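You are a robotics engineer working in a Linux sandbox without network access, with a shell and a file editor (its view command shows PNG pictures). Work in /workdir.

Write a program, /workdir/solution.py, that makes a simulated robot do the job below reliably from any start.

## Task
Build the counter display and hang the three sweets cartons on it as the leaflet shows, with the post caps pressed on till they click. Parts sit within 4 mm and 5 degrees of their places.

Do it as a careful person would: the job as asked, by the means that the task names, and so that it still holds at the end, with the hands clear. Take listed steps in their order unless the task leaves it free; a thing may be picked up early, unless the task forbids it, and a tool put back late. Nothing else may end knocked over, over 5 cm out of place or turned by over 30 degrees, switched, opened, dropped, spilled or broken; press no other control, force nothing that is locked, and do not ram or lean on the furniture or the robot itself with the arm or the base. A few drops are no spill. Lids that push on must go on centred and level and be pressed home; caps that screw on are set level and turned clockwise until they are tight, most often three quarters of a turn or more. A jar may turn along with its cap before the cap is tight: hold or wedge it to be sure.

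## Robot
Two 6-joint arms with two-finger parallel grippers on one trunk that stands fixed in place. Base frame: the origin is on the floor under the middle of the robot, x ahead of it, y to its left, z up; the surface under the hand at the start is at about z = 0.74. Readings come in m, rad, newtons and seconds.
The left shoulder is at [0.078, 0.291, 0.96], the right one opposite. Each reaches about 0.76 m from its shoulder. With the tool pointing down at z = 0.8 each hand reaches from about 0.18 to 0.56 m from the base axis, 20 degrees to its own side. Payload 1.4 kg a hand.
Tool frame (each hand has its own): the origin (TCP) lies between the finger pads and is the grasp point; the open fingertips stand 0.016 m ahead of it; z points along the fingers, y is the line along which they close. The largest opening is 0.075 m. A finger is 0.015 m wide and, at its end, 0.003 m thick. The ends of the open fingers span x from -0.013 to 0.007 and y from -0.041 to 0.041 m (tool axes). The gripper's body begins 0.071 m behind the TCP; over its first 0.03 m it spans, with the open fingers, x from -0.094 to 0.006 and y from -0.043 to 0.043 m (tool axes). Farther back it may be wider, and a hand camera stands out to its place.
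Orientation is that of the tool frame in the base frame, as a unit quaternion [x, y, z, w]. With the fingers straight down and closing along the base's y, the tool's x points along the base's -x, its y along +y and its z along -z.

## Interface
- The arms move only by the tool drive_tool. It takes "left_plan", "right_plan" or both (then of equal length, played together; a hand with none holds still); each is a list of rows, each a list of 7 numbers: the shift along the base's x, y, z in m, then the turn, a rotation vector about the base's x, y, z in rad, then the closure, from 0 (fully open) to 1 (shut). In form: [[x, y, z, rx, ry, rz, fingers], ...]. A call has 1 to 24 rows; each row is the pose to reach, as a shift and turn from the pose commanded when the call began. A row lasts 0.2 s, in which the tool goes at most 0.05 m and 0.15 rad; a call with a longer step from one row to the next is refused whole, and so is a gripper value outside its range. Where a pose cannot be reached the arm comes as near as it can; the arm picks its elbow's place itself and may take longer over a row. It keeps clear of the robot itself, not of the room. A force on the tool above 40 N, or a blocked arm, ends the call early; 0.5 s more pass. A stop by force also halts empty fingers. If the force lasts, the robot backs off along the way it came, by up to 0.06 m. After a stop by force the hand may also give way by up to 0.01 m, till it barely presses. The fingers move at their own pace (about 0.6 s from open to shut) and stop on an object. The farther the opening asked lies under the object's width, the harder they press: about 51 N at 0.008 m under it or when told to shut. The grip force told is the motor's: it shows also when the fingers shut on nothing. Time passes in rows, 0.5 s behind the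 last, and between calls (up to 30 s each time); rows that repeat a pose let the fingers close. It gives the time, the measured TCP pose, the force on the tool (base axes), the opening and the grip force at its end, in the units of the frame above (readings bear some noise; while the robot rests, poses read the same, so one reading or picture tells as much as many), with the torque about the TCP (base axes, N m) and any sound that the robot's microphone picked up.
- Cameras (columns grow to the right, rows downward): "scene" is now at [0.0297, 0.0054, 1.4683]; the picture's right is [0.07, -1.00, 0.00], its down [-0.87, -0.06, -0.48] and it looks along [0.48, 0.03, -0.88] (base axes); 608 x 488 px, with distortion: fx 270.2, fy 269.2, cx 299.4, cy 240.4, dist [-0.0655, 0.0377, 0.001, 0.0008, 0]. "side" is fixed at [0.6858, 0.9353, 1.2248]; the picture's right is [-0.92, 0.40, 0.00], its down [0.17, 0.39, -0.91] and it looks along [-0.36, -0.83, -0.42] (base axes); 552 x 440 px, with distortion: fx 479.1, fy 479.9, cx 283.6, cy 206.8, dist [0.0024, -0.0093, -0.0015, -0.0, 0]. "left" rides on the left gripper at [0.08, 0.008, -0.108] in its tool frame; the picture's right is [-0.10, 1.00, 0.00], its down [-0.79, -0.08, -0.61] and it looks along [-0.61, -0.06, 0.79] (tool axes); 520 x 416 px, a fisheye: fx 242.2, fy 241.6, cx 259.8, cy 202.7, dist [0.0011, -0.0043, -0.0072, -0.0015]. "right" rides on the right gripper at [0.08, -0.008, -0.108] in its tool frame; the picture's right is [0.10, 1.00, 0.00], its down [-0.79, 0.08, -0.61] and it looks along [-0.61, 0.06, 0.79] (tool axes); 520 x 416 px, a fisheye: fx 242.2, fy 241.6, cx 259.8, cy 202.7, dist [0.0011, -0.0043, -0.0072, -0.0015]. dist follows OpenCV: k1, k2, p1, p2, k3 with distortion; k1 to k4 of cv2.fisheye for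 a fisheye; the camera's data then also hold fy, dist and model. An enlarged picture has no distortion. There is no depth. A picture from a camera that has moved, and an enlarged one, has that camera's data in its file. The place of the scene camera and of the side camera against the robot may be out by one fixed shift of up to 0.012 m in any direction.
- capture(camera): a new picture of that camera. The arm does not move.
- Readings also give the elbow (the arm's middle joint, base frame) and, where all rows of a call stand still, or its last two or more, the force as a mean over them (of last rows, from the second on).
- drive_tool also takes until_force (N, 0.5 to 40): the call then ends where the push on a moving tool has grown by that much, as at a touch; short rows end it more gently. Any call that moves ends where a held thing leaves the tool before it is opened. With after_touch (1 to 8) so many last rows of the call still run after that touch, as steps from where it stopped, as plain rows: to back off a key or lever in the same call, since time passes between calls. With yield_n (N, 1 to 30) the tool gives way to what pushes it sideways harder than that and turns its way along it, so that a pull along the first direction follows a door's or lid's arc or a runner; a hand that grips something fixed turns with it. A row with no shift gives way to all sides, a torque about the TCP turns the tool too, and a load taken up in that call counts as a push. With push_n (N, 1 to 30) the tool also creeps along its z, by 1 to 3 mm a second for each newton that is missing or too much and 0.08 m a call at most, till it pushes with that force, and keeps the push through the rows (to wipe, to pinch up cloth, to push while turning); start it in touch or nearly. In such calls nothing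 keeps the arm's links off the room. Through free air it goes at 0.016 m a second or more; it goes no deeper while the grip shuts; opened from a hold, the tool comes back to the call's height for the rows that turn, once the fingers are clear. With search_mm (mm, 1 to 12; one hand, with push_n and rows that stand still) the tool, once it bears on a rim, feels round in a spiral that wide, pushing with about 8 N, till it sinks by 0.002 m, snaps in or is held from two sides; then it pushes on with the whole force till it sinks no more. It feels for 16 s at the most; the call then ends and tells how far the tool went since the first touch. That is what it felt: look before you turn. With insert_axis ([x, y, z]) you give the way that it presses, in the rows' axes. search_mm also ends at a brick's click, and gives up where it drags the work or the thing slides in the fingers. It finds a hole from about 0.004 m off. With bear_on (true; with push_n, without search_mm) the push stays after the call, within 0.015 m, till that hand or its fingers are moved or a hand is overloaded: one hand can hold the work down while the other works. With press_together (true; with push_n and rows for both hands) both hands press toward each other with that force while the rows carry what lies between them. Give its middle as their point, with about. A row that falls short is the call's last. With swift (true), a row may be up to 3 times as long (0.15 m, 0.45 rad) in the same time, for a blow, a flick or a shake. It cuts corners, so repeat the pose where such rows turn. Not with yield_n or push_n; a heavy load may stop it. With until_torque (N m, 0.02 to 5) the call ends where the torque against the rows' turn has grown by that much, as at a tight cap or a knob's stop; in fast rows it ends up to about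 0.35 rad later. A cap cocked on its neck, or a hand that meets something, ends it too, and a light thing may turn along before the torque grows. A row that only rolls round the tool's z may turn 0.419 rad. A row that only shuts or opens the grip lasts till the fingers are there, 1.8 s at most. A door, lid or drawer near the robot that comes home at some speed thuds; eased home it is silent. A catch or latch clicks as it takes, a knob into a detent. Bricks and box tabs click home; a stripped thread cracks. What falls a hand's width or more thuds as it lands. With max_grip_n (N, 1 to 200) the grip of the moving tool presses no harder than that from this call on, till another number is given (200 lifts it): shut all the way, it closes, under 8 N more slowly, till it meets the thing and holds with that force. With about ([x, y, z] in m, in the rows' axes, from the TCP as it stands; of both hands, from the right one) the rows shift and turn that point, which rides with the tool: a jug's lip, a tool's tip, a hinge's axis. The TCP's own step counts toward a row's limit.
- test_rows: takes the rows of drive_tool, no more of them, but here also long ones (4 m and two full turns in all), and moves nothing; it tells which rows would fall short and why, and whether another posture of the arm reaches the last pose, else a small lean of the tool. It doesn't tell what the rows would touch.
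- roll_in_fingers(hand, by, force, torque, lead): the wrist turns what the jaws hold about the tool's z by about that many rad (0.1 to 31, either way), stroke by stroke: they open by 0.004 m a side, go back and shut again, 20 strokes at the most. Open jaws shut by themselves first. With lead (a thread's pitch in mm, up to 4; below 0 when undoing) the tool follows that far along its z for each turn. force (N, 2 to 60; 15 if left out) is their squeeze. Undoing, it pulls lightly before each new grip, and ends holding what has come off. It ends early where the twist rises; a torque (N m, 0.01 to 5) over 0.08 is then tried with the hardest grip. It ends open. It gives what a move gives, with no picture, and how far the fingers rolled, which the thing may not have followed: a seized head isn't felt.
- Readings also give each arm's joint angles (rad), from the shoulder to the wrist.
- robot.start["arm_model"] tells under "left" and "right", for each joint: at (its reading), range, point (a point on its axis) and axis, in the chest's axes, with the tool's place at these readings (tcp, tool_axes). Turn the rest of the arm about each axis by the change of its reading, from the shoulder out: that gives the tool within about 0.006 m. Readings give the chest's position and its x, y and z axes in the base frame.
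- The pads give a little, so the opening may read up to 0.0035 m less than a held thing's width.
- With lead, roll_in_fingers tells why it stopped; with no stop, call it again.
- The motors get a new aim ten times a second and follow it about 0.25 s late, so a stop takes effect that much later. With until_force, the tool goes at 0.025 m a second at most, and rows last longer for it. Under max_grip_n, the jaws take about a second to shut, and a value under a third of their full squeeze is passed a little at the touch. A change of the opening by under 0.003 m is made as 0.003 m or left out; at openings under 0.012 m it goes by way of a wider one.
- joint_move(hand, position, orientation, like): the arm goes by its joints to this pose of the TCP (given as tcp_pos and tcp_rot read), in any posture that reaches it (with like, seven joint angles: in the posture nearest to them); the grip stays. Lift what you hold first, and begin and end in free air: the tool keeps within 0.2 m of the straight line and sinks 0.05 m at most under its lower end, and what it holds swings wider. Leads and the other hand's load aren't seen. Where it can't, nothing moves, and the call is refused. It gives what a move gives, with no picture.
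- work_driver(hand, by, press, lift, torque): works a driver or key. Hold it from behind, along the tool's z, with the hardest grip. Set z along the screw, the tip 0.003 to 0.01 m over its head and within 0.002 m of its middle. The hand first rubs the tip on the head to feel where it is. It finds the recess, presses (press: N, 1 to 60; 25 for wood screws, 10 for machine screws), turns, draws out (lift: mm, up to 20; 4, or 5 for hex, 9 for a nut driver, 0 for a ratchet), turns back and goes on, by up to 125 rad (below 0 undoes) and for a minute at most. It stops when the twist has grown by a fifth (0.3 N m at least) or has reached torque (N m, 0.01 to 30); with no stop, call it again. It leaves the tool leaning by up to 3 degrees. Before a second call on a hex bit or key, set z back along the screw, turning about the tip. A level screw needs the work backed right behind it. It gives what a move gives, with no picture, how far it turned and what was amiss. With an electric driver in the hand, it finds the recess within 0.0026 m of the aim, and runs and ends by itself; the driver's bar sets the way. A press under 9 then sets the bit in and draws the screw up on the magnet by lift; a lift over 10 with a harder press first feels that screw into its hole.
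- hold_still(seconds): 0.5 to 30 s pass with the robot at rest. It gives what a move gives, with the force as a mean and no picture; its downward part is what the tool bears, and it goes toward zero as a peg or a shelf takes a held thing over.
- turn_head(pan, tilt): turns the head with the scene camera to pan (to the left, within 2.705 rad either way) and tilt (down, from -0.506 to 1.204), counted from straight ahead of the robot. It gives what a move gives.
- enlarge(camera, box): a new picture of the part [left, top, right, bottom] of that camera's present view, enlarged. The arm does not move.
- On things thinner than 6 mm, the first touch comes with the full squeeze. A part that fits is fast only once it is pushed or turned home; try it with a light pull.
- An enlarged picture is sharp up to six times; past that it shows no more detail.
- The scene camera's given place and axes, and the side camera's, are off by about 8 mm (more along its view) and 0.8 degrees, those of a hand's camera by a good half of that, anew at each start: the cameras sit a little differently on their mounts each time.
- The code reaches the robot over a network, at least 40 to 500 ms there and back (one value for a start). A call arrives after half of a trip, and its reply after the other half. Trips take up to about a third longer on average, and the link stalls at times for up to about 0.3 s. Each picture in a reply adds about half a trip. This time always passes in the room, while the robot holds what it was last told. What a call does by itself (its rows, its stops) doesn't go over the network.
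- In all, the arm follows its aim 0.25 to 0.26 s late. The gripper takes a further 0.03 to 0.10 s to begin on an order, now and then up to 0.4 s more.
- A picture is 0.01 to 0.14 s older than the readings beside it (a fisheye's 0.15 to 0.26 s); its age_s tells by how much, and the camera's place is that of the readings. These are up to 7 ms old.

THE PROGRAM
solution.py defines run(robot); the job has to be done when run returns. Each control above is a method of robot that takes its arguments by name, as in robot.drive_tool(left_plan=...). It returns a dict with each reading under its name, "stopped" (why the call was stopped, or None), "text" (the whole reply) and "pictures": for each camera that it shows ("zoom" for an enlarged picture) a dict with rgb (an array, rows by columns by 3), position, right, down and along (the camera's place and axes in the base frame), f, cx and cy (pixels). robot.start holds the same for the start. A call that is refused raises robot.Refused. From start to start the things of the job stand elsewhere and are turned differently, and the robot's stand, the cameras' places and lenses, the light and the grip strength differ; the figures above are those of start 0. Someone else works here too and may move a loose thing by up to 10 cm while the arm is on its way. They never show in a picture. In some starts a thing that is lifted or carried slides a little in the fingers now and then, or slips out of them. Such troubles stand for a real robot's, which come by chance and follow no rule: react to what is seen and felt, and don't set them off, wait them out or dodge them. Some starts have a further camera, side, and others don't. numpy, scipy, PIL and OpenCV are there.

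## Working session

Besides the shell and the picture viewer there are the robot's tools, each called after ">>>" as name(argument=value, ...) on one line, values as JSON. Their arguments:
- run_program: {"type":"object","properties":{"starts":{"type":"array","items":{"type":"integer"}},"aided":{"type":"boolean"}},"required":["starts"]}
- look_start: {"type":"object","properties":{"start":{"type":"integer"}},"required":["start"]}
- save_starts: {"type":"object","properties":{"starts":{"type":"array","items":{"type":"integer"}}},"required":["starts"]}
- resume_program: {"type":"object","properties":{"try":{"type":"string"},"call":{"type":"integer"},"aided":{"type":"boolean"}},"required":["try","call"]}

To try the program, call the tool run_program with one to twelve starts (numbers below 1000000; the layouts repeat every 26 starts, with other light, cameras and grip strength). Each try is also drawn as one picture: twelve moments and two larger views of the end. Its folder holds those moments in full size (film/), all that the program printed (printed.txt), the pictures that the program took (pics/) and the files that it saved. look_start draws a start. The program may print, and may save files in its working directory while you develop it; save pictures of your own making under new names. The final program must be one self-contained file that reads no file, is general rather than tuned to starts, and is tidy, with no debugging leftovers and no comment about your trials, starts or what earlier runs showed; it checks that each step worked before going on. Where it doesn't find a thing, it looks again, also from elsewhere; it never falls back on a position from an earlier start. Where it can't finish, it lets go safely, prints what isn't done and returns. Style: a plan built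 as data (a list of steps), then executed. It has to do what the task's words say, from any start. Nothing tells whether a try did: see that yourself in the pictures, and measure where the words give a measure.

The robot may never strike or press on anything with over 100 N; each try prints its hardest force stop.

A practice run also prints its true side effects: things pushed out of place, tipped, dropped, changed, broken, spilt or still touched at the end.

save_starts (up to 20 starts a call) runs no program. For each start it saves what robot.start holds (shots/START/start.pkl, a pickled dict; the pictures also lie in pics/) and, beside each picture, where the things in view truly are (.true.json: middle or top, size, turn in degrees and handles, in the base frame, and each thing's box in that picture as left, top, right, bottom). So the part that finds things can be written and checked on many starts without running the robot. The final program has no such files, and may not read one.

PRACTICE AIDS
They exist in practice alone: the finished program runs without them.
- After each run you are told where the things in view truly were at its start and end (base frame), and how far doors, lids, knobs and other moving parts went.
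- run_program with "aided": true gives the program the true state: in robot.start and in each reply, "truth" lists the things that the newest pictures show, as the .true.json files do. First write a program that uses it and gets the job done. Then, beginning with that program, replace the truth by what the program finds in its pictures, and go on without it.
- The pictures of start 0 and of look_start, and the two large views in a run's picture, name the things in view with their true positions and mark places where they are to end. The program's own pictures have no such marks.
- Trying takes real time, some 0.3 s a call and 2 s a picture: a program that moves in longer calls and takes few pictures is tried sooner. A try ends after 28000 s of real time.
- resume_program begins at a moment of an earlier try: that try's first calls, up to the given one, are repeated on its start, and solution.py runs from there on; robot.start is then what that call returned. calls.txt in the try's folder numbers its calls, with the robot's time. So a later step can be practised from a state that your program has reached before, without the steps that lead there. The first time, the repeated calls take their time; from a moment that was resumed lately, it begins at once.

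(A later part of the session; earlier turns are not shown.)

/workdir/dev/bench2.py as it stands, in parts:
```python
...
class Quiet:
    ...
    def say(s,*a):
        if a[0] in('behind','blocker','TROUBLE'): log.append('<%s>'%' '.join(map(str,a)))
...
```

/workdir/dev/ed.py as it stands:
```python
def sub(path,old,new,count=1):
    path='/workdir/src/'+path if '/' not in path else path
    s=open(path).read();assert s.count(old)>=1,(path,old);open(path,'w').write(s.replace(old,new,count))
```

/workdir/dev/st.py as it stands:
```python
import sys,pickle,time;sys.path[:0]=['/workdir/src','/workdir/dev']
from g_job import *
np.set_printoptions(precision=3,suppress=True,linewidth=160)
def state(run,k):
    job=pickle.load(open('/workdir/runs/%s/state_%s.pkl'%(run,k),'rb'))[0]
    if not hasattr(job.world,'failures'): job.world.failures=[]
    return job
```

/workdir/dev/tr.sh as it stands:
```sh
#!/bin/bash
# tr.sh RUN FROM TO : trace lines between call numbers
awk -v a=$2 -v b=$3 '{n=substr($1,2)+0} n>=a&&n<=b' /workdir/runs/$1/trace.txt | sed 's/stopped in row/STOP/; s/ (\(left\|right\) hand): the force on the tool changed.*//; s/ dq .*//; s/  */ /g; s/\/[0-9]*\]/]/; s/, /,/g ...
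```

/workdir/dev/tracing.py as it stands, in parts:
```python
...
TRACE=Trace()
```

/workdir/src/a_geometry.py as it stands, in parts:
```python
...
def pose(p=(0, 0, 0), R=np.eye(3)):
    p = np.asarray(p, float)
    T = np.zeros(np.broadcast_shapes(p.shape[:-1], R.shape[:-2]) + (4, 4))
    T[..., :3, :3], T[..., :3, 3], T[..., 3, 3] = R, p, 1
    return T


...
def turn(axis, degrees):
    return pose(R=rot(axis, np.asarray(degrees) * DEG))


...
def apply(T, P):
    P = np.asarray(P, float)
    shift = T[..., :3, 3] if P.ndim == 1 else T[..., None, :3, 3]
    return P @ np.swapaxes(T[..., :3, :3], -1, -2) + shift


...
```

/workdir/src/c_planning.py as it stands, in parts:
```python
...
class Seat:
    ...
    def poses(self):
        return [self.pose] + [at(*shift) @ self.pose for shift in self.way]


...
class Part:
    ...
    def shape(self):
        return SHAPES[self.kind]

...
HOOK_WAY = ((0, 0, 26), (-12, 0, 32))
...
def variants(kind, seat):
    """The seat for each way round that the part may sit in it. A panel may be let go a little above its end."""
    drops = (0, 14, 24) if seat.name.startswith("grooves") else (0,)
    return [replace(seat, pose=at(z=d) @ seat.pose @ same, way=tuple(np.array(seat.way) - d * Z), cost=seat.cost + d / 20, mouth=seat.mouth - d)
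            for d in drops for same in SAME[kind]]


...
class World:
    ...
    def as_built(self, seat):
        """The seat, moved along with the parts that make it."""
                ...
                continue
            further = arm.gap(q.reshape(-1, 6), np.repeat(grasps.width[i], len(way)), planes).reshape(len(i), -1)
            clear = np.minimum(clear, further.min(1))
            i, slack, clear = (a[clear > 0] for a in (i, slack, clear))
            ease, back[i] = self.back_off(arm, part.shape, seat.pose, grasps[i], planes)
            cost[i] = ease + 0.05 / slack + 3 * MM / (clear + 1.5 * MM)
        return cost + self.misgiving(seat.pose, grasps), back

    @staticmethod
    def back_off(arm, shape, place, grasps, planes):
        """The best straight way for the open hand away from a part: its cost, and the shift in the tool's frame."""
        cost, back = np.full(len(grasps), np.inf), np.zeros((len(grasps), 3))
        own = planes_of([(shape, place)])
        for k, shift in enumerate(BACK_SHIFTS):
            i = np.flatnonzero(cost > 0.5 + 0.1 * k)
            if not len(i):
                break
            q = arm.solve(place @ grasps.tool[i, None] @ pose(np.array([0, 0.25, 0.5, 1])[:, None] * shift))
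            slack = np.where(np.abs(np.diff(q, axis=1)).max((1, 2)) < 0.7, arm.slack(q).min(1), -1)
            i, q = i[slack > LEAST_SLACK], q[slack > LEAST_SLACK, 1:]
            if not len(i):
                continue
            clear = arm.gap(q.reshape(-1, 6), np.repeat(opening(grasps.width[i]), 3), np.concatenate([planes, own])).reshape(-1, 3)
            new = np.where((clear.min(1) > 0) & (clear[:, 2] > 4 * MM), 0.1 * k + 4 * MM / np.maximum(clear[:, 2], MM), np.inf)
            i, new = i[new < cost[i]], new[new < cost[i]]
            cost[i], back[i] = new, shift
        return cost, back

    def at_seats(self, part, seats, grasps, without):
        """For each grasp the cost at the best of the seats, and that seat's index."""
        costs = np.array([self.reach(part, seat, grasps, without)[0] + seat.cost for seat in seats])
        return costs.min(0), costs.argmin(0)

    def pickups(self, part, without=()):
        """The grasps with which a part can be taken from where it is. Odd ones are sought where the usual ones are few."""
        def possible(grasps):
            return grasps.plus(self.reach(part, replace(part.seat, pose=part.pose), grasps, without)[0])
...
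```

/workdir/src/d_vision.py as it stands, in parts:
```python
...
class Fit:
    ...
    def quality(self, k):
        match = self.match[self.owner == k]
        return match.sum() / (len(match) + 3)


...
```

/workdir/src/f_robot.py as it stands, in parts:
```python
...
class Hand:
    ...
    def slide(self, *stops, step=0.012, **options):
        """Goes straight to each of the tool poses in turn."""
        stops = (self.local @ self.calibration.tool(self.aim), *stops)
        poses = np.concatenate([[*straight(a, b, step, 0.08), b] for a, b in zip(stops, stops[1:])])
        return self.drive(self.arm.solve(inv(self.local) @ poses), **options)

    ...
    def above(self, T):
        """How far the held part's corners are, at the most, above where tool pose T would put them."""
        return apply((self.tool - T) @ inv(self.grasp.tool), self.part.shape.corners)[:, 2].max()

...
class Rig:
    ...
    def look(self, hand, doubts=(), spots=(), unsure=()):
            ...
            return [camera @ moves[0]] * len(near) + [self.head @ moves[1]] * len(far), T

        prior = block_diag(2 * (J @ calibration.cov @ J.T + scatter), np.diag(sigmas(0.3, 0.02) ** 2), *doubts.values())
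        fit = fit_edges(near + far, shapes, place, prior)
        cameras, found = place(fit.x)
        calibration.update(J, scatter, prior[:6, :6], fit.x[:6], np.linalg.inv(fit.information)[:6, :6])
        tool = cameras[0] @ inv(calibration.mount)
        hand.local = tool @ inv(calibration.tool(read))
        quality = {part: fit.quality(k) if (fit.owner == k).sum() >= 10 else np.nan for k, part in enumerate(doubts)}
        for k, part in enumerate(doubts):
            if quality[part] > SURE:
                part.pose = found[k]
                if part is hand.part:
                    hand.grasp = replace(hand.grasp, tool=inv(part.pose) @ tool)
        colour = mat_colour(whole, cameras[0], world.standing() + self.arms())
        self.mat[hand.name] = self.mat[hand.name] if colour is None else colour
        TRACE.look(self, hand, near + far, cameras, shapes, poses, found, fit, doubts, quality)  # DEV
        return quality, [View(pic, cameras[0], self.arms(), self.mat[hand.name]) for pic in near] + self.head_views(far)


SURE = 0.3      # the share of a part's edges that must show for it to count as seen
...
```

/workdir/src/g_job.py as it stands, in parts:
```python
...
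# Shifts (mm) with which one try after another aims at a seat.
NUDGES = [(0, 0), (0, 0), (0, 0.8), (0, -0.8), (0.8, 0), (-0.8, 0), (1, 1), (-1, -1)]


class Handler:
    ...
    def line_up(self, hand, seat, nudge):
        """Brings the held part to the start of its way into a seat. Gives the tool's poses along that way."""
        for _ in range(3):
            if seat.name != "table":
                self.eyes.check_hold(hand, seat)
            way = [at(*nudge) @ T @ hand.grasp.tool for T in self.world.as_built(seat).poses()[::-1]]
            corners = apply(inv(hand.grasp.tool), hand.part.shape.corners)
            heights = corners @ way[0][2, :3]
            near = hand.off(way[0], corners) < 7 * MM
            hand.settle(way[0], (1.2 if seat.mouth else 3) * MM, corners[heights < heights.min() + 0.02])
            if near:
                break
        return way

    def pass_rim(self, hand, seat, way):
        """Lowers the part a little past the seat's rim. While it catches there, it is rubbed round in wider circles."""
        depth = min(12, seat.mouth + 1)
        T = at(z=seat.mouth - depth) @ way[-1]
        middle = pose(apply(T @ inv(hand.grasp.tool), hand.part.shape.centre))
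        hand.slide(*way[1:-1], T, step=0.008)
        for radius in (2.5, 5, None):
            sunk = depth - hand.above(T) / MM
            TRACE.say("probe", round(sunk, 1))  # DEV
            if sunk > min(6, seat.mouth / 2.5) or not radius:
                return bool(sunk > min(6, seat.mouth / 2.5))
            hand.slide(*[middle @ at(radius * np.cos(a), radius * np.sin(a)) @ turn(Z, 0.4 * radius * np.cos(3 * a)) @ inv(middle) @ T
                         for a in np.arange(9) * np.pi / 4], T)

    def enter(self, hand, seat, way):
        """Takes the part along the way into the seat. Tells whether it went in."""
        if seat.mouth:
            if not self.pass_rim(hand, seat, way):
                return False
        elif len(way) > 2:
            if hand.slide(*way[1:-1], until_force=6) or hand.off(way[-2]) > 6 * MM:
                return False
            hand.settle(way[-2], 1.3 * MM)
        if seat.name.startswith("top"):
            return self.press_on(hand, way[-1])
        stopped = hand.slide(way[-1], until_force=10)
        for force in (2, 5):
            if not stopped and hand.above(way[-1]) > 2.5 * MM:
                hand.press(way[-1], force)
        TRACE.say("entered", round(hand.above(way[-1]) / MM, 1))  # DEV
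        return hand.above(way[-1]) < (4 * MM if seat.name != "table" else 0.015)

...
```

```bash
cd /workdir && dev/tr.sh 015_start66 290 350 230 | head -70
```

```text
[292 406] look074 r m0.60/386 cam[-0.6 -0.1 0.1 0.2 -0.1 0.0] | hook q0.56 d[0.1 0.1 -0.5 -0.5 -1.0 -0.1] ERR[1.8,0.1,0.5] yaw-0 tilt 1/1
[293 409] drive right 7 {'until_force': 12} F [-0.4,0.4,1.7] w 0.016 0.0 
[293 409] miss r 7 [0.2,-0.5,0.8] [0.1,0.1,0.0]
[294 410] drive right 1 {'max_grip_n': 50.0} F [-0.6,0.7,0.9] w 0.0024 58.9 
[295 413] miss r 7 [-0.3,-3.4,-0.7] [-0.0,0.1,-0.0]
[297 413] look075 r m0.63/144 cam[-0.0 -0.1 -0.0 0.1 -0.1 0.0] | hook qnan d[0.0 0.0 0.0 0.0 0.0 0.0] ERR[1.3,0.6,0.9] yaw0 tilt 1/1
[297 413] leg hook 5.2 right at [-39.0,0.0,-24.0] z [0.57,0.0,-0.82] w4 -> notch 1 [25.0,0.0,192.0]
[298 418] miss r 20 [-2.7,-1.6,1.9] [-0.1,-0.0,0.3]
[300 418] look076 r m0.62/314 cam[-1.2 -0.2 -0.9 0.0 -0.1 -0.1] | hook q0.50 d[0.5 0.5 0.1 0.2 0.9 1.0] ERR[0.2,0.4,1.1] yaw1 tilt 1/0 | notched q0.55 d[-1.0 0.3 0.8 -0.3 -0.5 -0.0] ERR[-0.6,-0.2,0.4] yaw-0 tilt 0/0
[301 420] miss r 2 [0.9,2.6,0.1] [0.1,0.1,0.1]
[302 421] miss r 2 [0.9,-0.4,-1.7] [-0.1,0.2,-0.2]
[303 422] miss r 2 [-0.1,1.0,-0.5] [-0.2,0.0,0.0]
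[304 424] miss r 7 [1.4,1.2,4.7] [0.5,-0.8,-0.1]
[304 424] probe 6.6
[305 425] drive right 2 {'until_force': 10} F [-2.6,-0.9,7.7] w 0.0024 59.2 
[305 425] miss r 2 [2.1,1.3,6.5] [0.4,-1.0,0.0]
[306 426] miss r 3 [4.1,2.9,8.3] [0.6,-1.8,0.0]
[307 428] miss r 3 [7.7,5.8,11.4] [1.3,-3.2,-0.1]
[307 428] entered 5.1
[308 430] miss r 7 [1.7,1.3,-2.3] [0.1,-0.2,0.2]
[310 430] look077 r m0.62/297 cam[0.2 -0.6 -0.2 -0.0 -0.1 -0.0] | hook qnan d[-1.3 -0.1 0.0 0.0 -0.4 0.2] ERR[0.7,1.8,1.5] yaw1 tilt 0/3 | notched q0.54 d[-0.2 0.2 0.3 0.1 0.0 0.1] ERR[-0.8,0.0,0.7] yaw-0 tilt 0/0
[311 431] miss r 2 [-0.9,0.6,-0.1] [0.0,-0.1,-0.3]
[312 433] miss r 7 [2.8,0.5,9.0] [0.4,-2.0,-0.8]
[312 433] probe 1.4
[313 438] miss r 20 [3.0,-0.1,8.2] [0.3,-1.5,0.2]
[313 438] probe 2.6
[314 443] miss r 20 [1.6,-0.0,7.1] [-0.1,-1.1,-0.0]
[314 443] probe 4.0
[315 444] miss r 6 [-1.1,0.3,1.5] [0.0,-0.1,-0.3]
[317 444] look078 r m0.63/305 cam[0.2 -0.5 0.0 -0.0 -0.1 -0.0] | hook qnan d[-1.8 0.0 0.2 0.1 -0.3 0.2] ERR[0.7,0.5,0.7] yaw1 tilt 0/2 | notched q0.57 d[0.2 0.1 -0.1 0.1 -0.3 0.0] ERR[-0.6,0.1,0.6] yaw-0 tilt 0/0
[318 446] miss r 2 [-0.5,-0.5,0.7] [0.0,0.0,-0.4]
[319 449] miss r 7 [4.9,-0.4,8.8] [-0.0,-2.0,-0.3]
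[319 449] probe 1.6
[320 453] miss r 20 [3.9,-0.6,7.5] [-0.2,-1.6,0.1]
[320 453] probe 3.2
[321 458] miss r 20 [3.0,-0.2,6.5] [-0.1,-1.7,0.2]
[321 458] probe 4.1
[322 460] miss r 6 [0.7,0.5,1.4] [0.1,-0.4,0.2]
[324 460] look079 r m0.62/305 cam[-0.2 -0.1 0.6 0.2 -0.0 0.0] | hook qnan d[-1.7 -0.0 0.2 0.1 -0.3 0.2] ERR[1.0,0.5,1.6] yaw1 tilt 1/3 | notched q0.57 d[0.4 0.2 -0.2 0.0 -0.1 0.0] ERR[-0.2,-0.8,0.4] yaw-0 tilt 1/1
[325 462] miss r 2 [-0.4,0.3,1.0] [0.0,0.1,-0.1]
[326 464] miss r 7 [4.7,0.8,8.2] [0.3,-2.0,-1.0]
[326 464] probe 2.1
[327 468] miss r 20 [4.0,0.3,7.6] [0.1,-1.5,-0.2]
[327 468] probe 3.2
[328 473] miss r 20 [2.0,0.7,7.3] [0.0,-1.5,-0.1]
[328 473] probe 3.4
[329 475] miss r 6 [-0.6,-1.7,-2.0] [-0.1,0.5,-0.1]
[331 475] look080 r m0.62/308 cam[0.0 -0.5 -0.1 -0.0 -0.1 -0.0] | hook q0.56 d[-0.6 0.1 0.4 0.1 -0.1 0.2] ERR[-0.1,0.5,0.4] yaw1 tilt 0/3 | notched q0.52 d[-0.1 -0.2 0.1 -0.0 -0.0 0.1] ERR[-1.4,0.1,0.5] yaw-0 tilt 1/0
[332 477] miss r 2 [0.7,0.7,3.0] [0.3,-0.3,0.0]
[333 478] miss r 2 [-1.0,0.0,0.2] [-0.0,-0.0,0.1]
[334 480] miss r 7 [3.2,0.3,7.6] [-0.4,-1.9,-0.0]
[334 480] probe 2.8
[335 484] miss r 20 [2.9,-0.0,7.6] [-0.5,-2.0,0.2]
[335 484] probe 2.8
[336 489] miss r 20 [2.8,0.0,6.3] [-0.8,-1.6,0.1]
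[336 489] probe 4.3
[337 491] miss r 6 [-0.5,-0.4,-1.7] [-0.6,-0.1,-0.1]
[339 491] look081 r m0.61/305 cam[-0.4 0.3 0.7 0.2 -0.0 0.0] | hook q0.64 d[-1.7 -0.1 0.3 0.1 -0.8 0.3] ERR[-1.0,0.6,0.9] yaw2 tilt 1/3 | notched q0.53 d[0.4 0.2 -0.2 0.0 -0.1 -0.0] ERR[-0.0,-0.7,-0.6] yaw-0 tilt 1/1
[340 493] miss r 2 [-0.4,0.1,1.4] [0.0,-0.2,-0.1]
[341 494] miss r 2 [-0.4,-0.6,-0.6] [0.2,0.5,-0.1]
[342 495] miss r 2 [-0.3,-0.1,-0.5] [0.2,0.0,-0.1]
[343 497] miss r 7 [2.4,0.0,6.8] [-0.3,-1.5,0.2]
[343 497] probe 4.0
[344 502] miss r 20 [2.7,-0.0,6.9] [-0.4,-1.5,0.6]
[344 502] probe 4.0
[345 506] miss r 20 [3.5,0.4,7.5] [-0.2,-1.4,0.7]
[345 506] probe 3.4
[346 508] miss r 6 [0.4,0.5,-0.4] [0.1,-0.1,0.2]
[348 508] look082 r m0.60/304 cam[-0.8 0.2 1.0 0.2 0.1 0.1] | hook qnan d[-1.3 0.1 0.1 0.0 -0.1 0.1] ERR[-1.3,1.2,1.3] yaw2 tilt 1/2 | notched q0.59 d[0.1 0.2 -0.2 0.1 -0.1 0.1] ERR[0.1,-0.5,-0.8] yaw-0 tilt 1/1
[349 510] miss r 2 [0.4,-0.3,2.2] [0.2,0.0,0.1]
```

```bash
cd /workdir && PYTHONPATH=dev python3 - <<'E'
from ed import sub
sub('f_robot.py','''        quality = {part: fit.quality(k) if (fit.owner == k).sum() >= 10 else np.nan for k, part in enumerate(doubts)}
        for k, part in enumerate(doubts):
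            if quality[part] > SURE:
''','''        quality = {part: fit.quality(k) if (fit.owner == k).sum() >= 10 else np.nan for k, part in enumerate(doubts)}
        for k, part in enumerate(doubts):
            if fit.quality(k) > SURE:
''')
sub('g_job.py','''NUDGES = [(0, 0), (0, 0), (0, 0.8), (0, -0.8), (0.8, 0), (-0.8, 0), (1, 1), (-1, -1)]
''','''NUDGES = [(0, 0), (0, 0), (0, 1), (0, -1), (1, 0), (-1, 0), (1.4, 1.4), (-1.4, -1.4)]
# A hook goes on with its top leaning toward the board and its plate touching it, so that its lip is sure to pass behind.
HOOK_LEAN = at(0.8, 0, -17) @ turn(Y, 2.5) @ at(z=17)
''')
sub('g_job.py','''            way = [at(*nudge) @ T @ hand.grasp.tool for T in self.world.as_built(seat).poses()[::-1]]
''','''            end, *out = self.world.as_built(seat).poses()
            out = [T @ HOOK_LEAN if seat.way == HOOK_WAY else T for T in out]
            way = [at(*nudge) @ T @ hand.grasp.tool for T in (*out[::-1], end)]
''')
sub('g_job.py','''    def pass_rim(self, hand, seat, way):
        """Lowers the part a little past the seat's rim. While it catches there, it is rubbed round in wider circles."""
        depth = min(12, seat.mouth + 1)
        T = at(z=seat.mouth - depth) @ way[-1]
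        middle = pose(apply(T @ inv(hand.grasp.tool), hand.part.shape.centre))
        hand.slide(*way[1:-1], T, step=0.008)
        for radius in (2.5, 5, None):
            sunk = depth - hand.above(T) / MM
            TRACE.say("probe", round(sunk, 1))  # DEV
            if sunk > min(6, seat.mouth / 2.5) or not radius:
                return bool(sunk > min(6, seat.mouth / 2.5))
            hand.slide(*[middle @ at(radius * np.cos(a), radius * np.sin(a)) @ turn(Z, 0.4 * radius * np.cos(3 * a)) @ inv(middle) @ T
                         for a in np.arange(9) * np.pi / 4], T)
''','''    @staticmethod
    def rub(hand, T, radius, lift):
        """Moves the part round in a circle, lift mm higher than tool pose T has it, and ends at T."""
        middle = pose(apply(T @ inv(hand.grasp.tool), hand.part.shape.centre))
        hand.slide(*[middle @ at(radius * np.cos(a), radius * np.sin(a), lift) @ turn(Z, 0.4 * radius * np.cos(3 * a)) @ inv(middle) @ T
                     for a in np.arange(9) * np.pi / 4], T)

    def pass_rim(self, hand, seat, way):
        """Lowers the part a little past the seat's rim. While it catches there, it is rubbed round in wider circles."""
        depth = min(12, seat.mouth + 1)
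        T = at(z=seat.mouth - depth - seat.way[0][2]) @ way[-2]
        hand.slide(*way[1:-1], T, step=0.008)
        for radius in (2.5, 4.5, None):
            sunk = depth - hand.above(T) / MM
            TRACE.say("probe", round(sunk, 1))  # DEV
            if sunk > min(6, seat.mouth / 2.5):
                return True
            if radius:
                self.rub(hand, T, radius, max(depth - 6, 0))
        return False
''')
sub('g_job.py','''        stopped = hand.slide(way[-1], until_force=10)
        for force in (2, 5):
''','''        stopped = hand.slide(way[-1], until_force=10)
        if seat.mouth and hand.above(way[-1]) > 3.5 * MM:
            TRACE.say("rub end", round(hand.above(way[-1]) / MM, 1))  # DEV
            self.rub(hand, way[-1], 2.5, 0)
        for force in (2, 5):
''')
sub('c_planning.py','''    return [replace(seat, pose=at(z=d) @ seat.pose @ same, way=tuple(np.array(seat.way) - d * Z), cost=seat.cost + d / 20, mouth=seat.mouth - d)
''','''    return [replace(seat, pose=at(z=d) @ seat.pose @ same, way=tuple((x, y, z - d) for x, y, z in seat.way), cost=seat.cost + d / 20, mouth=seat.mouth - d)
''')
E
cd dev && (OMP_NUM_THREADS=1 python3 bench2.py 0 1 2 3 4 5 6 7 8 9 10 11 12 > /tmp/b1.txt 2>&1 & OMP_NUM_THREADS=1 python3 bench2.py 13 14 15 16 17 18 19 20 21 22 23 24 25 > /tmp/b2.txt 2>&1; wait); cat /tmp/b1.txt /tmp/b2.txt | cut -c1-420
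```

```text
0 (0.415 0.08) 8s rows 425s <behind cap 1.1 1.2 4.8> cap:l>table(7) plain:l>air(7) <path 0s room 15 n4> hook:r>notch 1(5) hook:r>notch 2(5) cap:l>top 0(5) pink:r>table(7) 
1 (0.465 0.08) 6s rows 403s plain:l>air(7) sign:l>air(8) cap:l>table(7) cap:r>top 1(4) 
2 (0.515 0.08) 10s rows 465s <behind yellow sweets carton 9.0 3.9 4.1> <behind yellow sweets carton 9.0 3.8 3.9> <behind yellow sweets carton 4.0 4.0 3.8> plain:l>air(7) hook:r>air(8) sign:l>air(8) <blocker pink sweets carton> pink:r>table(6) yellow:r>table(9) 
3 (0.515 0.08) 9s rows 441s <behind cap 9.0 9.0 7.6> <behind cap 8.5 7.1 8.7> <behind cap 8.3 7.6 7.2> plain:l>air(7) hook:r>rail 0(6) sign:l>air(7) cap:r>top 1(7) red:r>table(6) 
4 (0.415 -0.07) 6s rows 419s plain:l>air(7) yellow:r>table(7) 
5 (0.415 0.08) 7s rows 443s plain:l>air(7) <path 1s room 4 nFalse> <TROUBLE no free way for the right arm> plain:l>air(6) hook:r>notch 2(5) cap:l>table(7) <path 0s room 18 n4> red:r>table(6) 
6 (0.415 0.08) 9s rows 488s <behind cap 2.3 4.6 5.0> cap:r>table(7) plain:l>air(7) hook:r>notch 2(5) cap:l>table(8) red:r>table(6) yellow:l>table(7) 
7 (0.415 0.08) 13s rows 407s <behind cap 9.0 4.4 4.5> <behind cap 4.9 4.5 4.2> <behind cap 4.1 4.1 4.5> plain:l>air(7) <path 0s room 10 n4> hook:r>notch 2(5) cap:r>table(10) red:r>table(6) 
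8 (0.515 0.13) 5s rows 444s plain:l>air(8) hook:r>air(8) sign:l>air(7) cap:l>table(7) 
9 (0.515 -0.02) 8s rows 478s <behind cap 2.0 3.3 9.0> cap:l>table(9) plain:l>air(7) sign:l>air(7) cap:r>table(7) yellow:r>table(6) 
10 (0.465 0.03) 14s rows 445s <behind yellow sweets carton 3.2 3.3 3.3> <behind yellow sweets carton 1.7 3.2 3.3> yellow:r>table(7) plain:l>air(7) sign:l>air(8) cap:l>table(7) <path 0s room 19 n4> cap:r>top 1(7) <path 0s room 19 n4> 
11 (0.415 -0.07) 8s rows 399s plain:l>air(8) cap:r>top 0(5) cap:r>top 1(6) red:r>table(6) 
12 (0.465 0.03) 6s rows 473s plain:l>air(6) hook:r>air(8) hook:r>air(8) sign:l>air(8) 
13 (0.465 -0.02) 8s rows 484s plain:l>air(9) hook:r>rail 0(7) sign:l>air(7) cap:r>table(7) yellow:r>table(7) pink:r>table(6) 
14 (0.415 0.03) 9s rows 447s <behind cap 3.8 8.4 9.0> cap:r>table(12) plain:l>air(8) hook:r>notch 1(6) cap:l>table(7) red:r>table(6) <path 0s room 16 n4> <path 0s room 18 n8> 
15 (0.465 0.13) 8s rows 464s <behind cap 1.7 2.9 3.2> cap:l>table(8) plain:l>air(8) sign:l>air(7) pink:r>table(7) 
16 (0.415 0.03) 8s rows 448s plain:l>air(7) hook:r>rail 0(6) <path 1s room 13 n6> pink:r>table(6) 
17 (0.465 0.03) 10s rows 489s <behind pink sweets carton 9.0 2.8 2.8> <behind pink sweets carton 9.0 3.0 2.9> <behind pink sweets carton 2.8 2.9 2.8> plain:l>air(7) <path 0s room 19 n4> sign:l>air(8) cap:r>table(7) cap:r>table(7) pink:r>table(8) 
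18 (0.415 0.08) 8s rows 474s plain:l>air(7) <path 1s room 4 nFalse> <TROUBLE no free way for the right arm> plain:l>air(6) hook:r>notch 2(9) hook:r>notch 2(5) cap:l>table(7) red:r>table(6) 
19 (0.365 0.13) 11s rows 516s <behind cap 1.1 1.6 6.1> cap:l>table(7) plain:l>air(9) hook:r>notch 2(8) hook:l>notch 1(4) cap:r>table(12) <path 1s room 6 n6> yellow:r>table(8) pink:r>table(7) 
20 (0.465 0.03) 6s rows 435s plain:l>air(7) hook:r>rail 0(7) sign:l>air(8) red:r>table(6) 
21 (0.465 -0.07) 7s rows 459s plain:l>air(8) hook:r>rail 0(7) sign:r>air(8) cap:l>table(7) red:l>table(6) 
22 (0.415 -0.02) 6s rows 387s plain:l>air(8) hook:r>notch 1(5) red:r>table(6) 
23 (0.465 0.03) 8s rows 534s plain:l>air(6) hook:r>air(8) hook:r>rail 1(7) sign:l>air(8) red:r>table(6) yellow:r>table(6) pink:r>table(6) 
24 (0.465 0.13) 11s rows 507s <behind red sweets carton 3.5 3.0 3.0> <behind red sweets carton 0.9 3.0 3.0> red:r>table(8) plain:l>air(8) hook:l>notch 1(8) hook:r>air(8) sign:l>air(7) <path 0s room 16 n4> yellow:r>table(7) 
25 (0.515 -0.02) 7s rows 493s plain:l>air(6) hook:r>rail 0(6) sign:l>air(7) cap:l>table(7) red:r>table(6) yellow:r>table(6) 
```

```bash
cd /workdir
cat > dev/sum.sh <<'E'
#!/bin/bash
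# sum.sh GLOB : compact summary of runs
for d in /workdir/runs/$1; do s=${d##*start}; echo "== ${d##*/} layout $((s%26)) last: $(tail -1 $d/trace.txt | cut -d']' -f1)] $(grep -v Setback $d/printed.txt | tr '\n' ' ' | cut -c1-200)"
grep -h "probe\|leg \|entered\|TROUBLE\|gone\|rub end\|seek\|blocker\|out of reach\|stopped in\| None  " $d/trace.txt | sed 's/^\[\([0-9]*\) [^]]*\] */\1 /' | awk '
$2=="leg"{s=$0; sub(/.*-> /,"",s); sub(/ \[.*/,"",s); k=$3">"s; if(k!=last) printf " | %s %s",$1,k; last=k; next}
$2=="probe"{if($3<6||bad){printf " %s",$3; bad=($3<6)}; next} $2=="entered"{if($3>3.5) printf " E%s",$3; next}
$2=="drive"{ if($0~/out of reach/) printf " <%s REACH>",$1; else printf " <%s STOP>",$1; next}
{printf " <%s>",substr($0,1,80); last=""} END{print ""}'; done
E
chmod +x dev/sum.sh; dev/sum.sh '015_start54' | cut -c1-900
```

```text
== 015_start54 layout 2 last: [453 601/592] Not done: the right cap onto its post. Not done: the red carton onto the left hook. Not done: the yellow carton onto the middle hook. Not done: the pink carton onto the right hook. 
 | 30 post>socket 0 | 60 post>socket 1 3.0 6.1 E3.6 <85 gone pink carton> | 94 plain>air | 124 plain>grooves plain | 142 notched>grooves notched | 172 hook>air | 201 hook>notch 0 | 215 hook>notch 1 2.7 11.5 | 241 hook>notch 2 | 264 sign>air | 293 sign>grooves sign | 310 cap>top 0 <338 blocker pink carton> | 338 pink>table | 358 cap>top 1 <361 found cap None  0.00*0.50(t0) 0.00*0.53(t1)> <361 TROUBLE the cap is not where it was> | 371 cap>top 1 <374 found cap None  0.00*0.56(t0) 0.00*0.57(t2)> <374 TROUBLE the cap is not where it was> | 384 cap>top 1 <387 found cap None  0.00*0.58(t0) 0.00*0.54(t1)> <387 TROUBLE the cap is not where it was> | 397 cap>top 1 <400 found cap None  0.00*0.58(t0) 0.00*0.61(t5)> <400 TROUBLE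 the cap is not where it was> | 410 cap>top 1 <413 found cap None  0.00*0.54(t0) 0.00*0.50(t2)> <413 TROUBLE the cap is not where it was> | 423 cap>top 1 <426 found cap None 
```

>>> run_program(starts=[106,121,107,118,123,125], aided=true)

```text
start 106: the program ran to its end; ended at 1210 s after 810 calls; force stops 1, the hardest at 40 N; side effects: stand cap1 is still touched; picture: runs/017_start106/film.png
truly, at the start (base frame, m): grooved post middle [0.61, -0.15, 0.874], turned -90.0 degrees; grooved post middle [0.61, -0.24, 0.874], turned -90.0 degrees; plain pegboard middle [0.485, 0.395, 0.784], turned -90.0 degrees; notched pegboard middle [0.575, 0.395, 0.791], turned -90.0 degrees; header sign middle [0.395, 0.395, 0.774], turned -90.0 degrees; display hook middle [0.488, -0.14, 0.781], turned -90.0 degrees; red sweets carton middle [0.41, 0.144, 0.797], turned -95.0 degrees; display hook middle [0.488, -0.21, 0.781], turned -90.0 degrees; yellow sweets carton middle [0.741, -0.229, 0.757], turned 74.0 degrees; display hook middle [0.488, -0.28, 0.781], turned -90.0 degrees; pink sweets carton middle [0.357, -0.115, 0.797], turned -62.0 degrees; post cap middle [0.407, -0.018, 0.757], turned -99.0 degrees; post cap middle [0.366, -0.178, 0.757], turned -135.0 degrees; stand board middle [0.485, 0.08, 0.769], turned -90.0 degrees; stand foot middle [0.515, 0.08, 0.771], turned -90.0 degrees
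truly, at the end (base frame, m): grooved post middle [0.54, 0.202, 0.884], turned -90.0 degrees; grooved post middle [0.54, -0.04, 0.884], turned -90.0 degrees; plain pegboard middle [0.54, 0.081, 0.829], turned -90.0 degrees; notched pegboard middle [0.54, 0.082, 0.906], turned -90.0 degrees; header sign middle [0.585, 0.097, 0.843], turned 112.0 degrees; display hook middle [0.512, 0.152, 0.922], turned -90.0 degrees; red sweets carton middle [0.41, 0.144, 0.797], turned -95.0 degrees; display hook middle [0.512, 0.082, 0.922], turned -90.0 degrees; yellow sweets carton middle [0.741, -0.229, 0.757], turned 74.0 degrees; display hook middle [0.513, 0.013, 0.922], turned -90.0 degrees; pink sweets carton middle [0.351, -0.124, 0.797], turned 40.0 degrees; post cap middle [0.54, 0.205, 1.009], turned -89.0 degrees; post cap middle [0.514, -0.221, 0.814], turned -60.0 degrees; stand foot middle [0.515, 0.08, 0.771], turned -90.0 degrees; stand board middle [0.485, 0.08, 0.769], turned -90.0 degrees
Setback: the post does not go into place.
Setback: the post does not go into place.
Setback: the cap does not go into place.
Setback: drive_tool was refused: row 1 steps farther than a row can; nothing moved.
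Setback: the left arm did not get through: None.
Setback: the left arm did not get through: None.
Setback: the left arm did not get through: None.
Setback: the left arm did not get through: None.
Setback: the cap is not where it was.
Setback: drive_tool was refused: row 1 steps farther than a row can; nothing moved.
Not done: the right cap onto its post.
Not done: the red carton onto the left hook.
Not done: the yellow carton onto the middle hook.
Not done: the pink carton onto the right hook.

start 121: the program ran to its end; ended at 1432 s after 881 calls; force stops 0; side effects: none; picture: runs/017_start121/film.png
truly, at the start (base frame, m): grooved post middle [0.56, -0.2, 0.874], turned -90.0 degrees; grooved post middle [0.56, -0.29, 0.874], turned -90.0 degrees; plain pegboard middle [0.435, 0.345, 0.784], turned -90.0 degrees; notched pegboard middle [0.525, 0.345, 0.791], turned -90.0 degrees; header sign middle [0.345, 0.345, 0.774], turned -90.0 degrees; display hook middle [0.438, -0.19, 0.781], turned -90.0 degrees; red sweets carton middle [0.528, -0.378, 0.797], turned 46.0 degrees; display hook middle [0.438, -0.26, 0.781], turned -90.0 degrees; yellow sweets carton middle [0.286, -0.071, 0.797], turned 145.0 degrees; display hook middle [0.438, -0.33, 0.781], turned -90.0 degrees; pink sweets carton middle [0.681, -0.253, 0.757], turned -90.0 degrees; post cap middle [0.244, -0.244, 0.752], turned 91.0 degrees; post cap middle [0.342, -0.165, 0.757], turned 118.0 degrees; stand board middle [0.435, 0.03, 0.769], turned -90.0 degrees; stand foot middle [0.465, 0.03, 0.771], turned -90.0 degrees
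truly, at the end (base frame, m): grooved post middle [0.489, 0.15, 0.884], turned -90.0 degrees; grooved post middle [0.489, -0.09, 0.884], turned -89.0 degrees; plain pegboard middle [0.49, 0.029, 0.829], turned 90.0 degrees; notched pegboard middle [0.489, 0.03, 0.906], turned -90.0 degrees; header sign middle [0.488, 0.03, 0.974], turned 90.0 degrees; display hook middle [0.461, 0.1, 0.922], turned -90.0 degrees; red sweets carton middle [0.453, 0.101, 0.872], turned 92.0 degrees; display hook middle [0.461, 0.03, 0.922], turned -90.0 degrees; yellow sweets carton middle [0.451, 0.03, 0.872], turned -92.0 degrees; display hook middle [0.461, -0.041, 0.922], turned -90.0 degrees; pink sweets carton middle [0.453, -0.041, 0.872], turned -91.0 degrees; post cap middle [0.488, -0.09, 1.009], turned 91.0 degrees; post cap middle [0.489, 0.15, 1.009], turned -90.0 degrees
Setback: the cap does not get any nearer.
Setback: the red carton no longer hangs on its hook.
Setback: no carton is to be found.
Setback: no carton is to be found.
Setback: no carton is to be found.
Setback: no carton is to be found.
Setback: no carton is to be found.
Setback: no carton is to be found.
Setback: no carton is to be found.
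Not done: the red carton onto the left hook.

start 107: the program ran to its end; ended at 705 s after 551 calls; force stops 0; side effects: none; picture: runs/017_start107/film.png
truly, at the start (base frame, m): grooved post middle [0.61, -0.15, 0.874], turned -90.0 degrees; grooved post middle [0.61, -0.24, 0.874], turned -90.0 degrees; plain pegboard middle [0.485, 0.395, 0.784], turned -90.0 degrees; notched pegboard middle [0.575, 0.395, 0.791], turned -90.0 degrees; header sign middle [0.395, 0.395, 0.774], turned -90.0 degrees; display hook middle [0.488, -0.14, 0.781], turned -90.0 degrees; red sweets carton middle [0.32, -0.336, 0.797], turned 100.0 degrees; display hook middle [0.488, -0.21, 0.781], turned -90.0 degrees; yellow sweets carton middle [0.409, -0.287, 0.797], turned -116.0 degrees; display hook middle [0.488, -0.28, 0.781], turned -90.0 degrees; pink sweets carton middle [0.362, -0.038, 0.797], turned 61.0 degrees; post cap middle [0.348, 0.436, 0.757], turned 10.0 degrees; post cap middle [0.664, -0.127, 0.757], turned -67.0 degrees
truly, at the end (base frame, m): grooved post middle [0.54, 0.2, 0.884], turned -90.0 degrees; grooved post middle [0.54, -0.04, 0.884], turned -90.0 degrees; plain pegboard middle [0.54, 0.081, 0.829], turned 90.0 degrees; notched pegboard middle [0.54, 0.079, 0.906], turned -90.0 degrees; header sign middle [0.54, 0.08, 0.974], turned 90.0 degrees; display hook middle [0.512, 0.15, 0.922], turned -90.0 degrees; red sweets carton middle [0.32, -0.336, 0.797], turned 100.0 degrees; display hook middle [0.512, 0.079, 0.922], turned -90.0 degrees; yellow sweets carton middle [0.409, -0.287, 0.797], turned -116.0 degrees; display hook middle [0.512, 0.01, 0.923], turned -92.0 degrees; pink sweets carton middle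 [0.362, -0.038, 0.797], turned 61.0 degrees; post cap middle [0.54, 0.2, 1.009], turned -90.0 degrees; post cap middle [0.694, -0.116, 0.748], turned -87.0 degrees
Setback: the plain pegboard slipped out of the left hand.
Setback: the cap slipped out of the right hand.
Setback: no way to bring the cap there.
Setback: the right hand did not get hold of the cap.
Setback: the cap is not where it was.
Setback: the cap is not where it was.
Setback: the cap is not where it was.
Setback: the cap is not where it was.
Setback: the right hand did not get hold of the cap.
Not done: the right cap onto its post.
Not done: the red carton onto the left hook.
Not done: the yellow carton onto the middle hook.
Not done: the pink carton onto the right hook.

start 118: the program ran to its end; ended at 1826 s after 932 calls; force stops 0; side effects: none; picture: runs/017_start118/film.png
truly, at the start (base frame, m): grooved post middle [0.51, -0.2, 0.874], turned -90.0 degrees; grooved post middle [0.51, -0.29, 0.874], turned -90.0 degrees; plain pegboard middle [0.385, 0.345, 0.784], turned -90.0 degrees; notched pegboard middle [0.475, 0.345, 0.791], turned -90.0 degrees; header sign middle [0.295, 0.345, 0.774], turned -90.0 degrees; display hook middle [0.388, -0.19, 0.781], turned -90.0 degrees; red sweets carton middle [0.545, -0.12, 0.797], turned 29.0 degrees; display hook middle [0.388, -0.26, 0.781], turned -90.0 degrees; yellow sweets carton middle [0.496, -0.348, 0.797], turned 159.0 degrees; display hook middle [0.388, -0.33, 0.781], turned -90.0 degrees; pink sweets carton middle [0.285, -0.274, 0.797], turned 150.0 degrees; post cap middle [0.293, 0.101, 0.757], turned -73.0 degrees; post cap middle [0.572, 0.048, 0.754], turned 137.0 degrees; stand board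 middle [0.385, 0.03, 0.769], turned -90.0 degrees; stand foot middle [0.415, 0.03, 0.771], turned -90.0 degrees
truly, at the end (base frame, m): grooved post middle [0.439, 0.15, 0.884], turned -90.0 degrees; grooved post middle [0.439, -0.09, 0.884], turned -90.0 degrees; plain pegboard middle [0.44, 0.03, 0.829], turned 90.0 degrees; notched pegboard middle [0.439, 0.031, 0.906], turned -90.0 degrees; header sign middle [0.439, 0.03, 0.974], turned 90.0 degrees; display hook middle [0.411, 0.101, 0.922], turned -90.0 degrees; red sweets carton middle [0.404, 0.1, 0.872], turned -90.0 degrees; display hook middle [0.411, 0.031, 0.922], turned -90.0 degrees; yellow sweets carton middle [0.4, 0.03, 0.872], turned 91.0 degrees; display hook middle [0.411, -0.04, 0.922], turned -90.0 degrees; pink sweets carton middle [0.405, -0.04, 0.872], turned -90.0 degrees; post cap middle [0.439, -0.09, 1.009], turned 90.0 degrees; post cap middle [0.439, 0.15, 1.009], turned -91.0 degrees
Setback: the cap is not where it was.
Setback: the hook is not where it was.
Setback: the red carton no longer hangs on its hook.
Setback: no carton is to be found.
Setback: no carton is to be found.
Setback: the red carton is not where it was.
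Setback: no carton is to be found.
Setback: no carton is to be found.
Setback: no carton is to be found.
Setback: no carton is to be found.
Not done: the red carton onto the left hook.

start 123: the program ran to its end; ended at 454 s after 344 calls; force stops 0; side effects: stand hook0 is still touched; picture: runs/017_start123/film.png
truly, at the start (base frame, m): grooved post middle [0.46, -0.1, 0.874], turned -90.0 degrees; grooved post middle [0.46, -0.19, 0.874], turned -90.0 degrees; plain pegboard middle [0.335, 0.445, 0.784], turned -90.0 degrees; notched pegboard middle [0.425, 0.445, 0.791], turned -90.0 degrees; header sign middle [0.245, 0.445, 0.774], turned -90.0 degrees; display hook middle [0.338, -0.09, 0.781], turned -90.0 degrees; red sweets carton middle [0.574, -0.015, 0.757], turned -114.0 degrees; display hook middle [0.338, -0.16, 0.781], turned -90.0 degrees; yellow sweets carton middle [0.265, -0.395, 0.757], turned -157.0 degrees; display hook middle [0.338, -0.23, 0.781], turned -90.0 degrees; pink sweets carton middle [0.256, -0.196, 0.797], turned -84.0 degrees; post cap middle [0.463, 0.225, 0.757], turned 146.0 degrees; post cap middle [0.19, 0.22, 0.757], turned -49.0 degrees; stand foot middle [0.365, 0.13, 0.771], turned -90.0 degrees; stand board middle [0.335, 0.13, 0.769], turned -90.0 degrees; leaflet middle [0.646, 0.408, 0.873], turned -93.0 degrees
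truly, at the end (base frame, m): grooved post middle [0.389, 0.25, 0.884], turned -90.0 degrees; grooved post middle [0.389, 0.01, 0.884], turned -90.0 degrees; plain pegboard middle [0.389, 0.13, 0.829], turned -90.0 degrees; notched pegboard middle [0.389, 0.13, 0.906], turned -90.0 degrees; header sign middle [0.245, 0.445, 0.774], turned -90.0 degrees; display hook middle [0.349, 0.201, 0.951], turned -91.0 degrees; red sweets carton middle [0.231, -0.031, 0.766], turned -178.0 degrees; display hook middle [0.337, -0.16, 0.78], turned -90.0 degrees; yellow sweets carton middle [0.265, -0.395, 0.757], turned -157.0 degrees; display hook middle [0.337, -0.23, 0.78], turned -90.0 degrees; pink sweets carton middle [0.256, -0.196, 0.797], turned -84.0 degrees; post cap middle [0.467, 0.229, 0.757], turned 170.0 degrees; post cap middle [0.19, 0.22, 0.757], turned -49.0 degrees; stand foot middle [0.364, 0.13, 0.771], turned -90.0 degrees; stand board middle [0.335, 0.13, 0.769], turned -90.0 degrees; leaflet middle [0.646, 0.408, 0.873], turned -93.0 degrees
Setback: the right hand did not get hold of the hook.
Setback: no free way for the right arm.
Setback: no free way for the right arm.
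Setback: no free way for the right arm.
Setback: no free way for the right arm.
Setback: no free way for the right arm.
Setback: no free way for the right arm.
Setback: no free way for the right arm.
Not done: the left hook into its notch.
Not done: the middle hook into its notch.
Not done: the right hook into its notch.
Not done: the sign into the grooves.
Not done: the left cap onto its post.
Not done: the right cap onto its post.
Not done: the red carton onto the left hook.
Not done: the yellow carton onto the middle hook.
Not done: the pink carton onto the right hook.

start 125: the program ran to its end; ended at 664 s after 515 calls; force stops 0; side effects: stand cap0 is still touched; stand post1 is still touched; picture: runs/017_start125/film.png
truly, at the start (base frame, m): grooved post middle [0.56, -0.3, 0.874], turned -90.0 degrees; grooved post middle [0.56, -0.39, 0.874], turned -90.0 degrees; plain pegboard middle [0.435, 0.245, 0.784], turned -90.0 degrees; notched pegboard middle [0.525, 0.245, 0.791], turned -90.0 degrees; header sign middle [0.345, 0.245, 0.774], turned -90.0 degrees; display hook middle [0.438, -0.29, 0.781], turned -90.0 degrees; red sweets carton middle [0.324, -0.19, 0.797], turned -93.0 degrees; display hook middle [0.438, -0.36, 0.781], turned -90.0 degrees; yellow sweets carton middle [0.293, -0.362, 0.797], turned 147.0 degrees; display hook middle [0.438, -0.43, 0.781], turned -90.0 degrees; pink sweets carton middle [0.326, -0.115, 0.797], turned -178.0 degrees; post cap middle [0.246, -0.055, 0.753], turned 9.0 degrees; post cap middle [0.345, 0.001, 0.757], turned -79.0 degrees; stand board middle [0.435, -0.07, 0.769], turned -90.0 degrees; stand foot middle [0.465, -0.07, 0.771], turned -90.0 degrees
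truly, at the end (base frame, m): grooved post middle [0.49, 0.052, 0.884], turned -90.0 degrees; grooved post middle [0.492, -0.189, 0.884], turned -90.0 degrees; plain pegboard middle [0.491, -0.068, 0.829], turned 90.0 degrees; notched pegboard middle [0.491, -0.067, 0.906], turned -90.0 degrees; header sign middle [0.491, -0.066, 0.974], turned 91.0 degrees; display hook middle [0.463, 0.003, 0.922], turned -90.0 degrees; red sweets carton middle [0.324, -0.19, 0.797], turned -93.0 degrees; display hook middle [0.464, -0.068, 0.922], turned -90.0 degrees; yellow sweets carton middle [0.293, -0.362, 0.797], turned 147.0 degrees; display hook middle [0.464, -0.137, 0.922], turned -90.0 degrees; pink sweets carton middle [0.326, -0.115, 0.797], turned -178.0 degrees; post cap middle [0.488, -0.186, 1.021], turned -91.0 degrees; post cap middle [0.49, 0.054, 1.009], turned -90.0 degrees; stand foot middle [0.465, -0.069, 0.771], turned -90.0 degrees; stand board middle [0.435, -0.07, 0.769], turned -90.0 degrees
Setback: the cap does not go into place.
Not done: the right cap onto its post.
Not done: the red carton onto the left hook.
Not done: the yellow carton onto the middle hook.
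Not done: the pink carton onto the right hook.
```

```bash
cd /workdir; dev/sum.sh '017_start106' | cut -c1-2600;  dev/sum.sh '017_start125' | cut -c1-1500
```

```text
== 017_start106 layout 2 last: [808 1210/1884] Not done: the right cap onto its post. Not done: the red carton onto the left hook. Not done: the yellow carton onto the middle hook. Not done: the pink carton onto the right hook. 
 | 30 post>socket 0 1.7 2.1 1.6 2.2 3.1 11.5 <58 rub end 4.1> | 65 post>socket 1 3.2 3.5 3.8 2.6 3.4 3.0 4.1 5.7 5.4 3.3 4.3 4.3 2.8 3.5 2.1 3.3 5.7 3.3 -0.6 -1.0 2.1 2.0 1.7 1.5 <145 TROUBLE the post does not go into place> | 146 post>socket 1 0.6 3.7 2.5 2.9 2.9 2.5 2.8 2.8 2.6 <173 REACH> -2.3 -1.5 -2.6 <181 REACH> -0.9 -1.9 -0.9 <189 REACH> -2.6 -2.1 -3.0 <199 REACH> 1.4 -1.7 -1.4 <206 REACH> 1.7 0.4 0.3 <209 TROUBLE the post does not go into place> | 210 post>air | 228 post>socket 1 10.7 | 246 plain>air | 276 plain>grooves plain -2.5 -0.7 -2.4 0.9 -0.7 -1.5 7.2 <308 rub end 6.0> | 316 notched>grooves notched | 345 hook>air | 376 hook>notch 0 <382 rub end 6.5> | 389 hook>notch 1 | 398 hook>notch 2 | 409 hook>notch 1 <451 rub end 7.8> E5.5 | 467 hook>notch 2 | 490 sign>air | 522 sign>grooves sign -2.7 -3.0 8.4 <532 rub end 4.3> | 539 cap>top 0 <569 blocker pink carton> | 569 pink>table | 591 cap>air | 619 cap>table | 626 cap>top 1 -2.4 -4.5 -3.8 2.8 7.1 -2.7 -2.8 -3.3 -1.8 -2.7 -2.7 -0.8 -0.9 -0.8 3.6 -0.8 -1.1 -0.6 <716 TROUBLE the cap does not go into place> | 717 cap>top 1 2.2 3.8 <731 TROUBLE drive_tool was refused: row 1 steps farther than a row can; nothing > | 732 cap>top 1 <733 TROUBLE the left arm did not get through: None> | 734 cap>top 1 <735 TROUBLE the left arm did not get through: None> | 736 cap>top 1 <737 TROUBLE the left arm did not get through: None> | 738 cap>table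 <739 TROUBLE the left arm did not get through: None> | 740 cap>table | 749 cap>top 1 <755 found cap None  -3.08*0.01(t91) -3.67*0.01(t90)> <755 TROUBLE the cap is not where it was> | 765 cap>top 1 1.7 1.4 0.9 -0.2 -0.1 -0.5 7.8 <807 TROUBLE drive_tool was refused: row 1 steps farther than a row can; nothing > <808 STOP>
== 017_start125 layout 21 last: [501 633/1025] Not done: the right cap onto its post. Not done: the red carton onto the left hook. Not done: the yellow carton onto the middle hook. Not done: the pink carton onto the right hook. 
 | 30 post>socket 0 | 54 post>socket 1 | 79 plain>air | 110 plain>grooves plain <119 rub end 4.0> | 126 notched>grooves notched <147 rub end 4.3> | 153 hook>notch 0 | 175 hook>notch 1 | 198 hook>notch 2 <218 rub end 7.9> E7.2 | 231 sign>air | 259 sign>grooves sign | 275 cap>top 0 2.1 2.4 7.3 | 306 cap>top 1 | 311 cap>table | 314 cap>top 1 | 317 cap>table | 323 cap>top 1 <369 REACH> <373 REACH> <374 REACH> <375 REACH> <379 REACH> <380 REACH> <381 REACH> <385 REACH> <386 REACH> <387 REACH> -1.2 -1.2 -1.0 <395 REACH> <396 REACH> <397 REACH> <401 REACH> <402 REACH> <403 REACH> <407 REACH> <408 REACH> <409 REACH> -2.4 -2.3 -2.0 <417 REACH> <418 REACH> <419 REACH> <423 REACH> <424 REACH> <425 REACH> <429 REACH> <430 REACH> <431 REACH> -1.8 -1.6 -2.2 <439 REACH> <440 REACH> <441 REACH> <445 REACH> <446 REACH> <447 REACH> <451 REACH> <452 REACH> <453 REACH> -2.9 -2.3 -2.6 <461 REACH> <462 REACH> <463 REACH> <467 REACH> <468 REACH> <469 REACH> <473 REACH> <474 REACH> <475 REACH> -4.3 -4.0 -4.3 <483 REACH> <484 REACH> <485 REACH> <489 REACH> <490 REACH> <491 REACH> <495 REACH> <496 REACH> <497 REACH> -3.8 -4.3 -4.5 <501 TROUBLE the cap does not go into place>
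```

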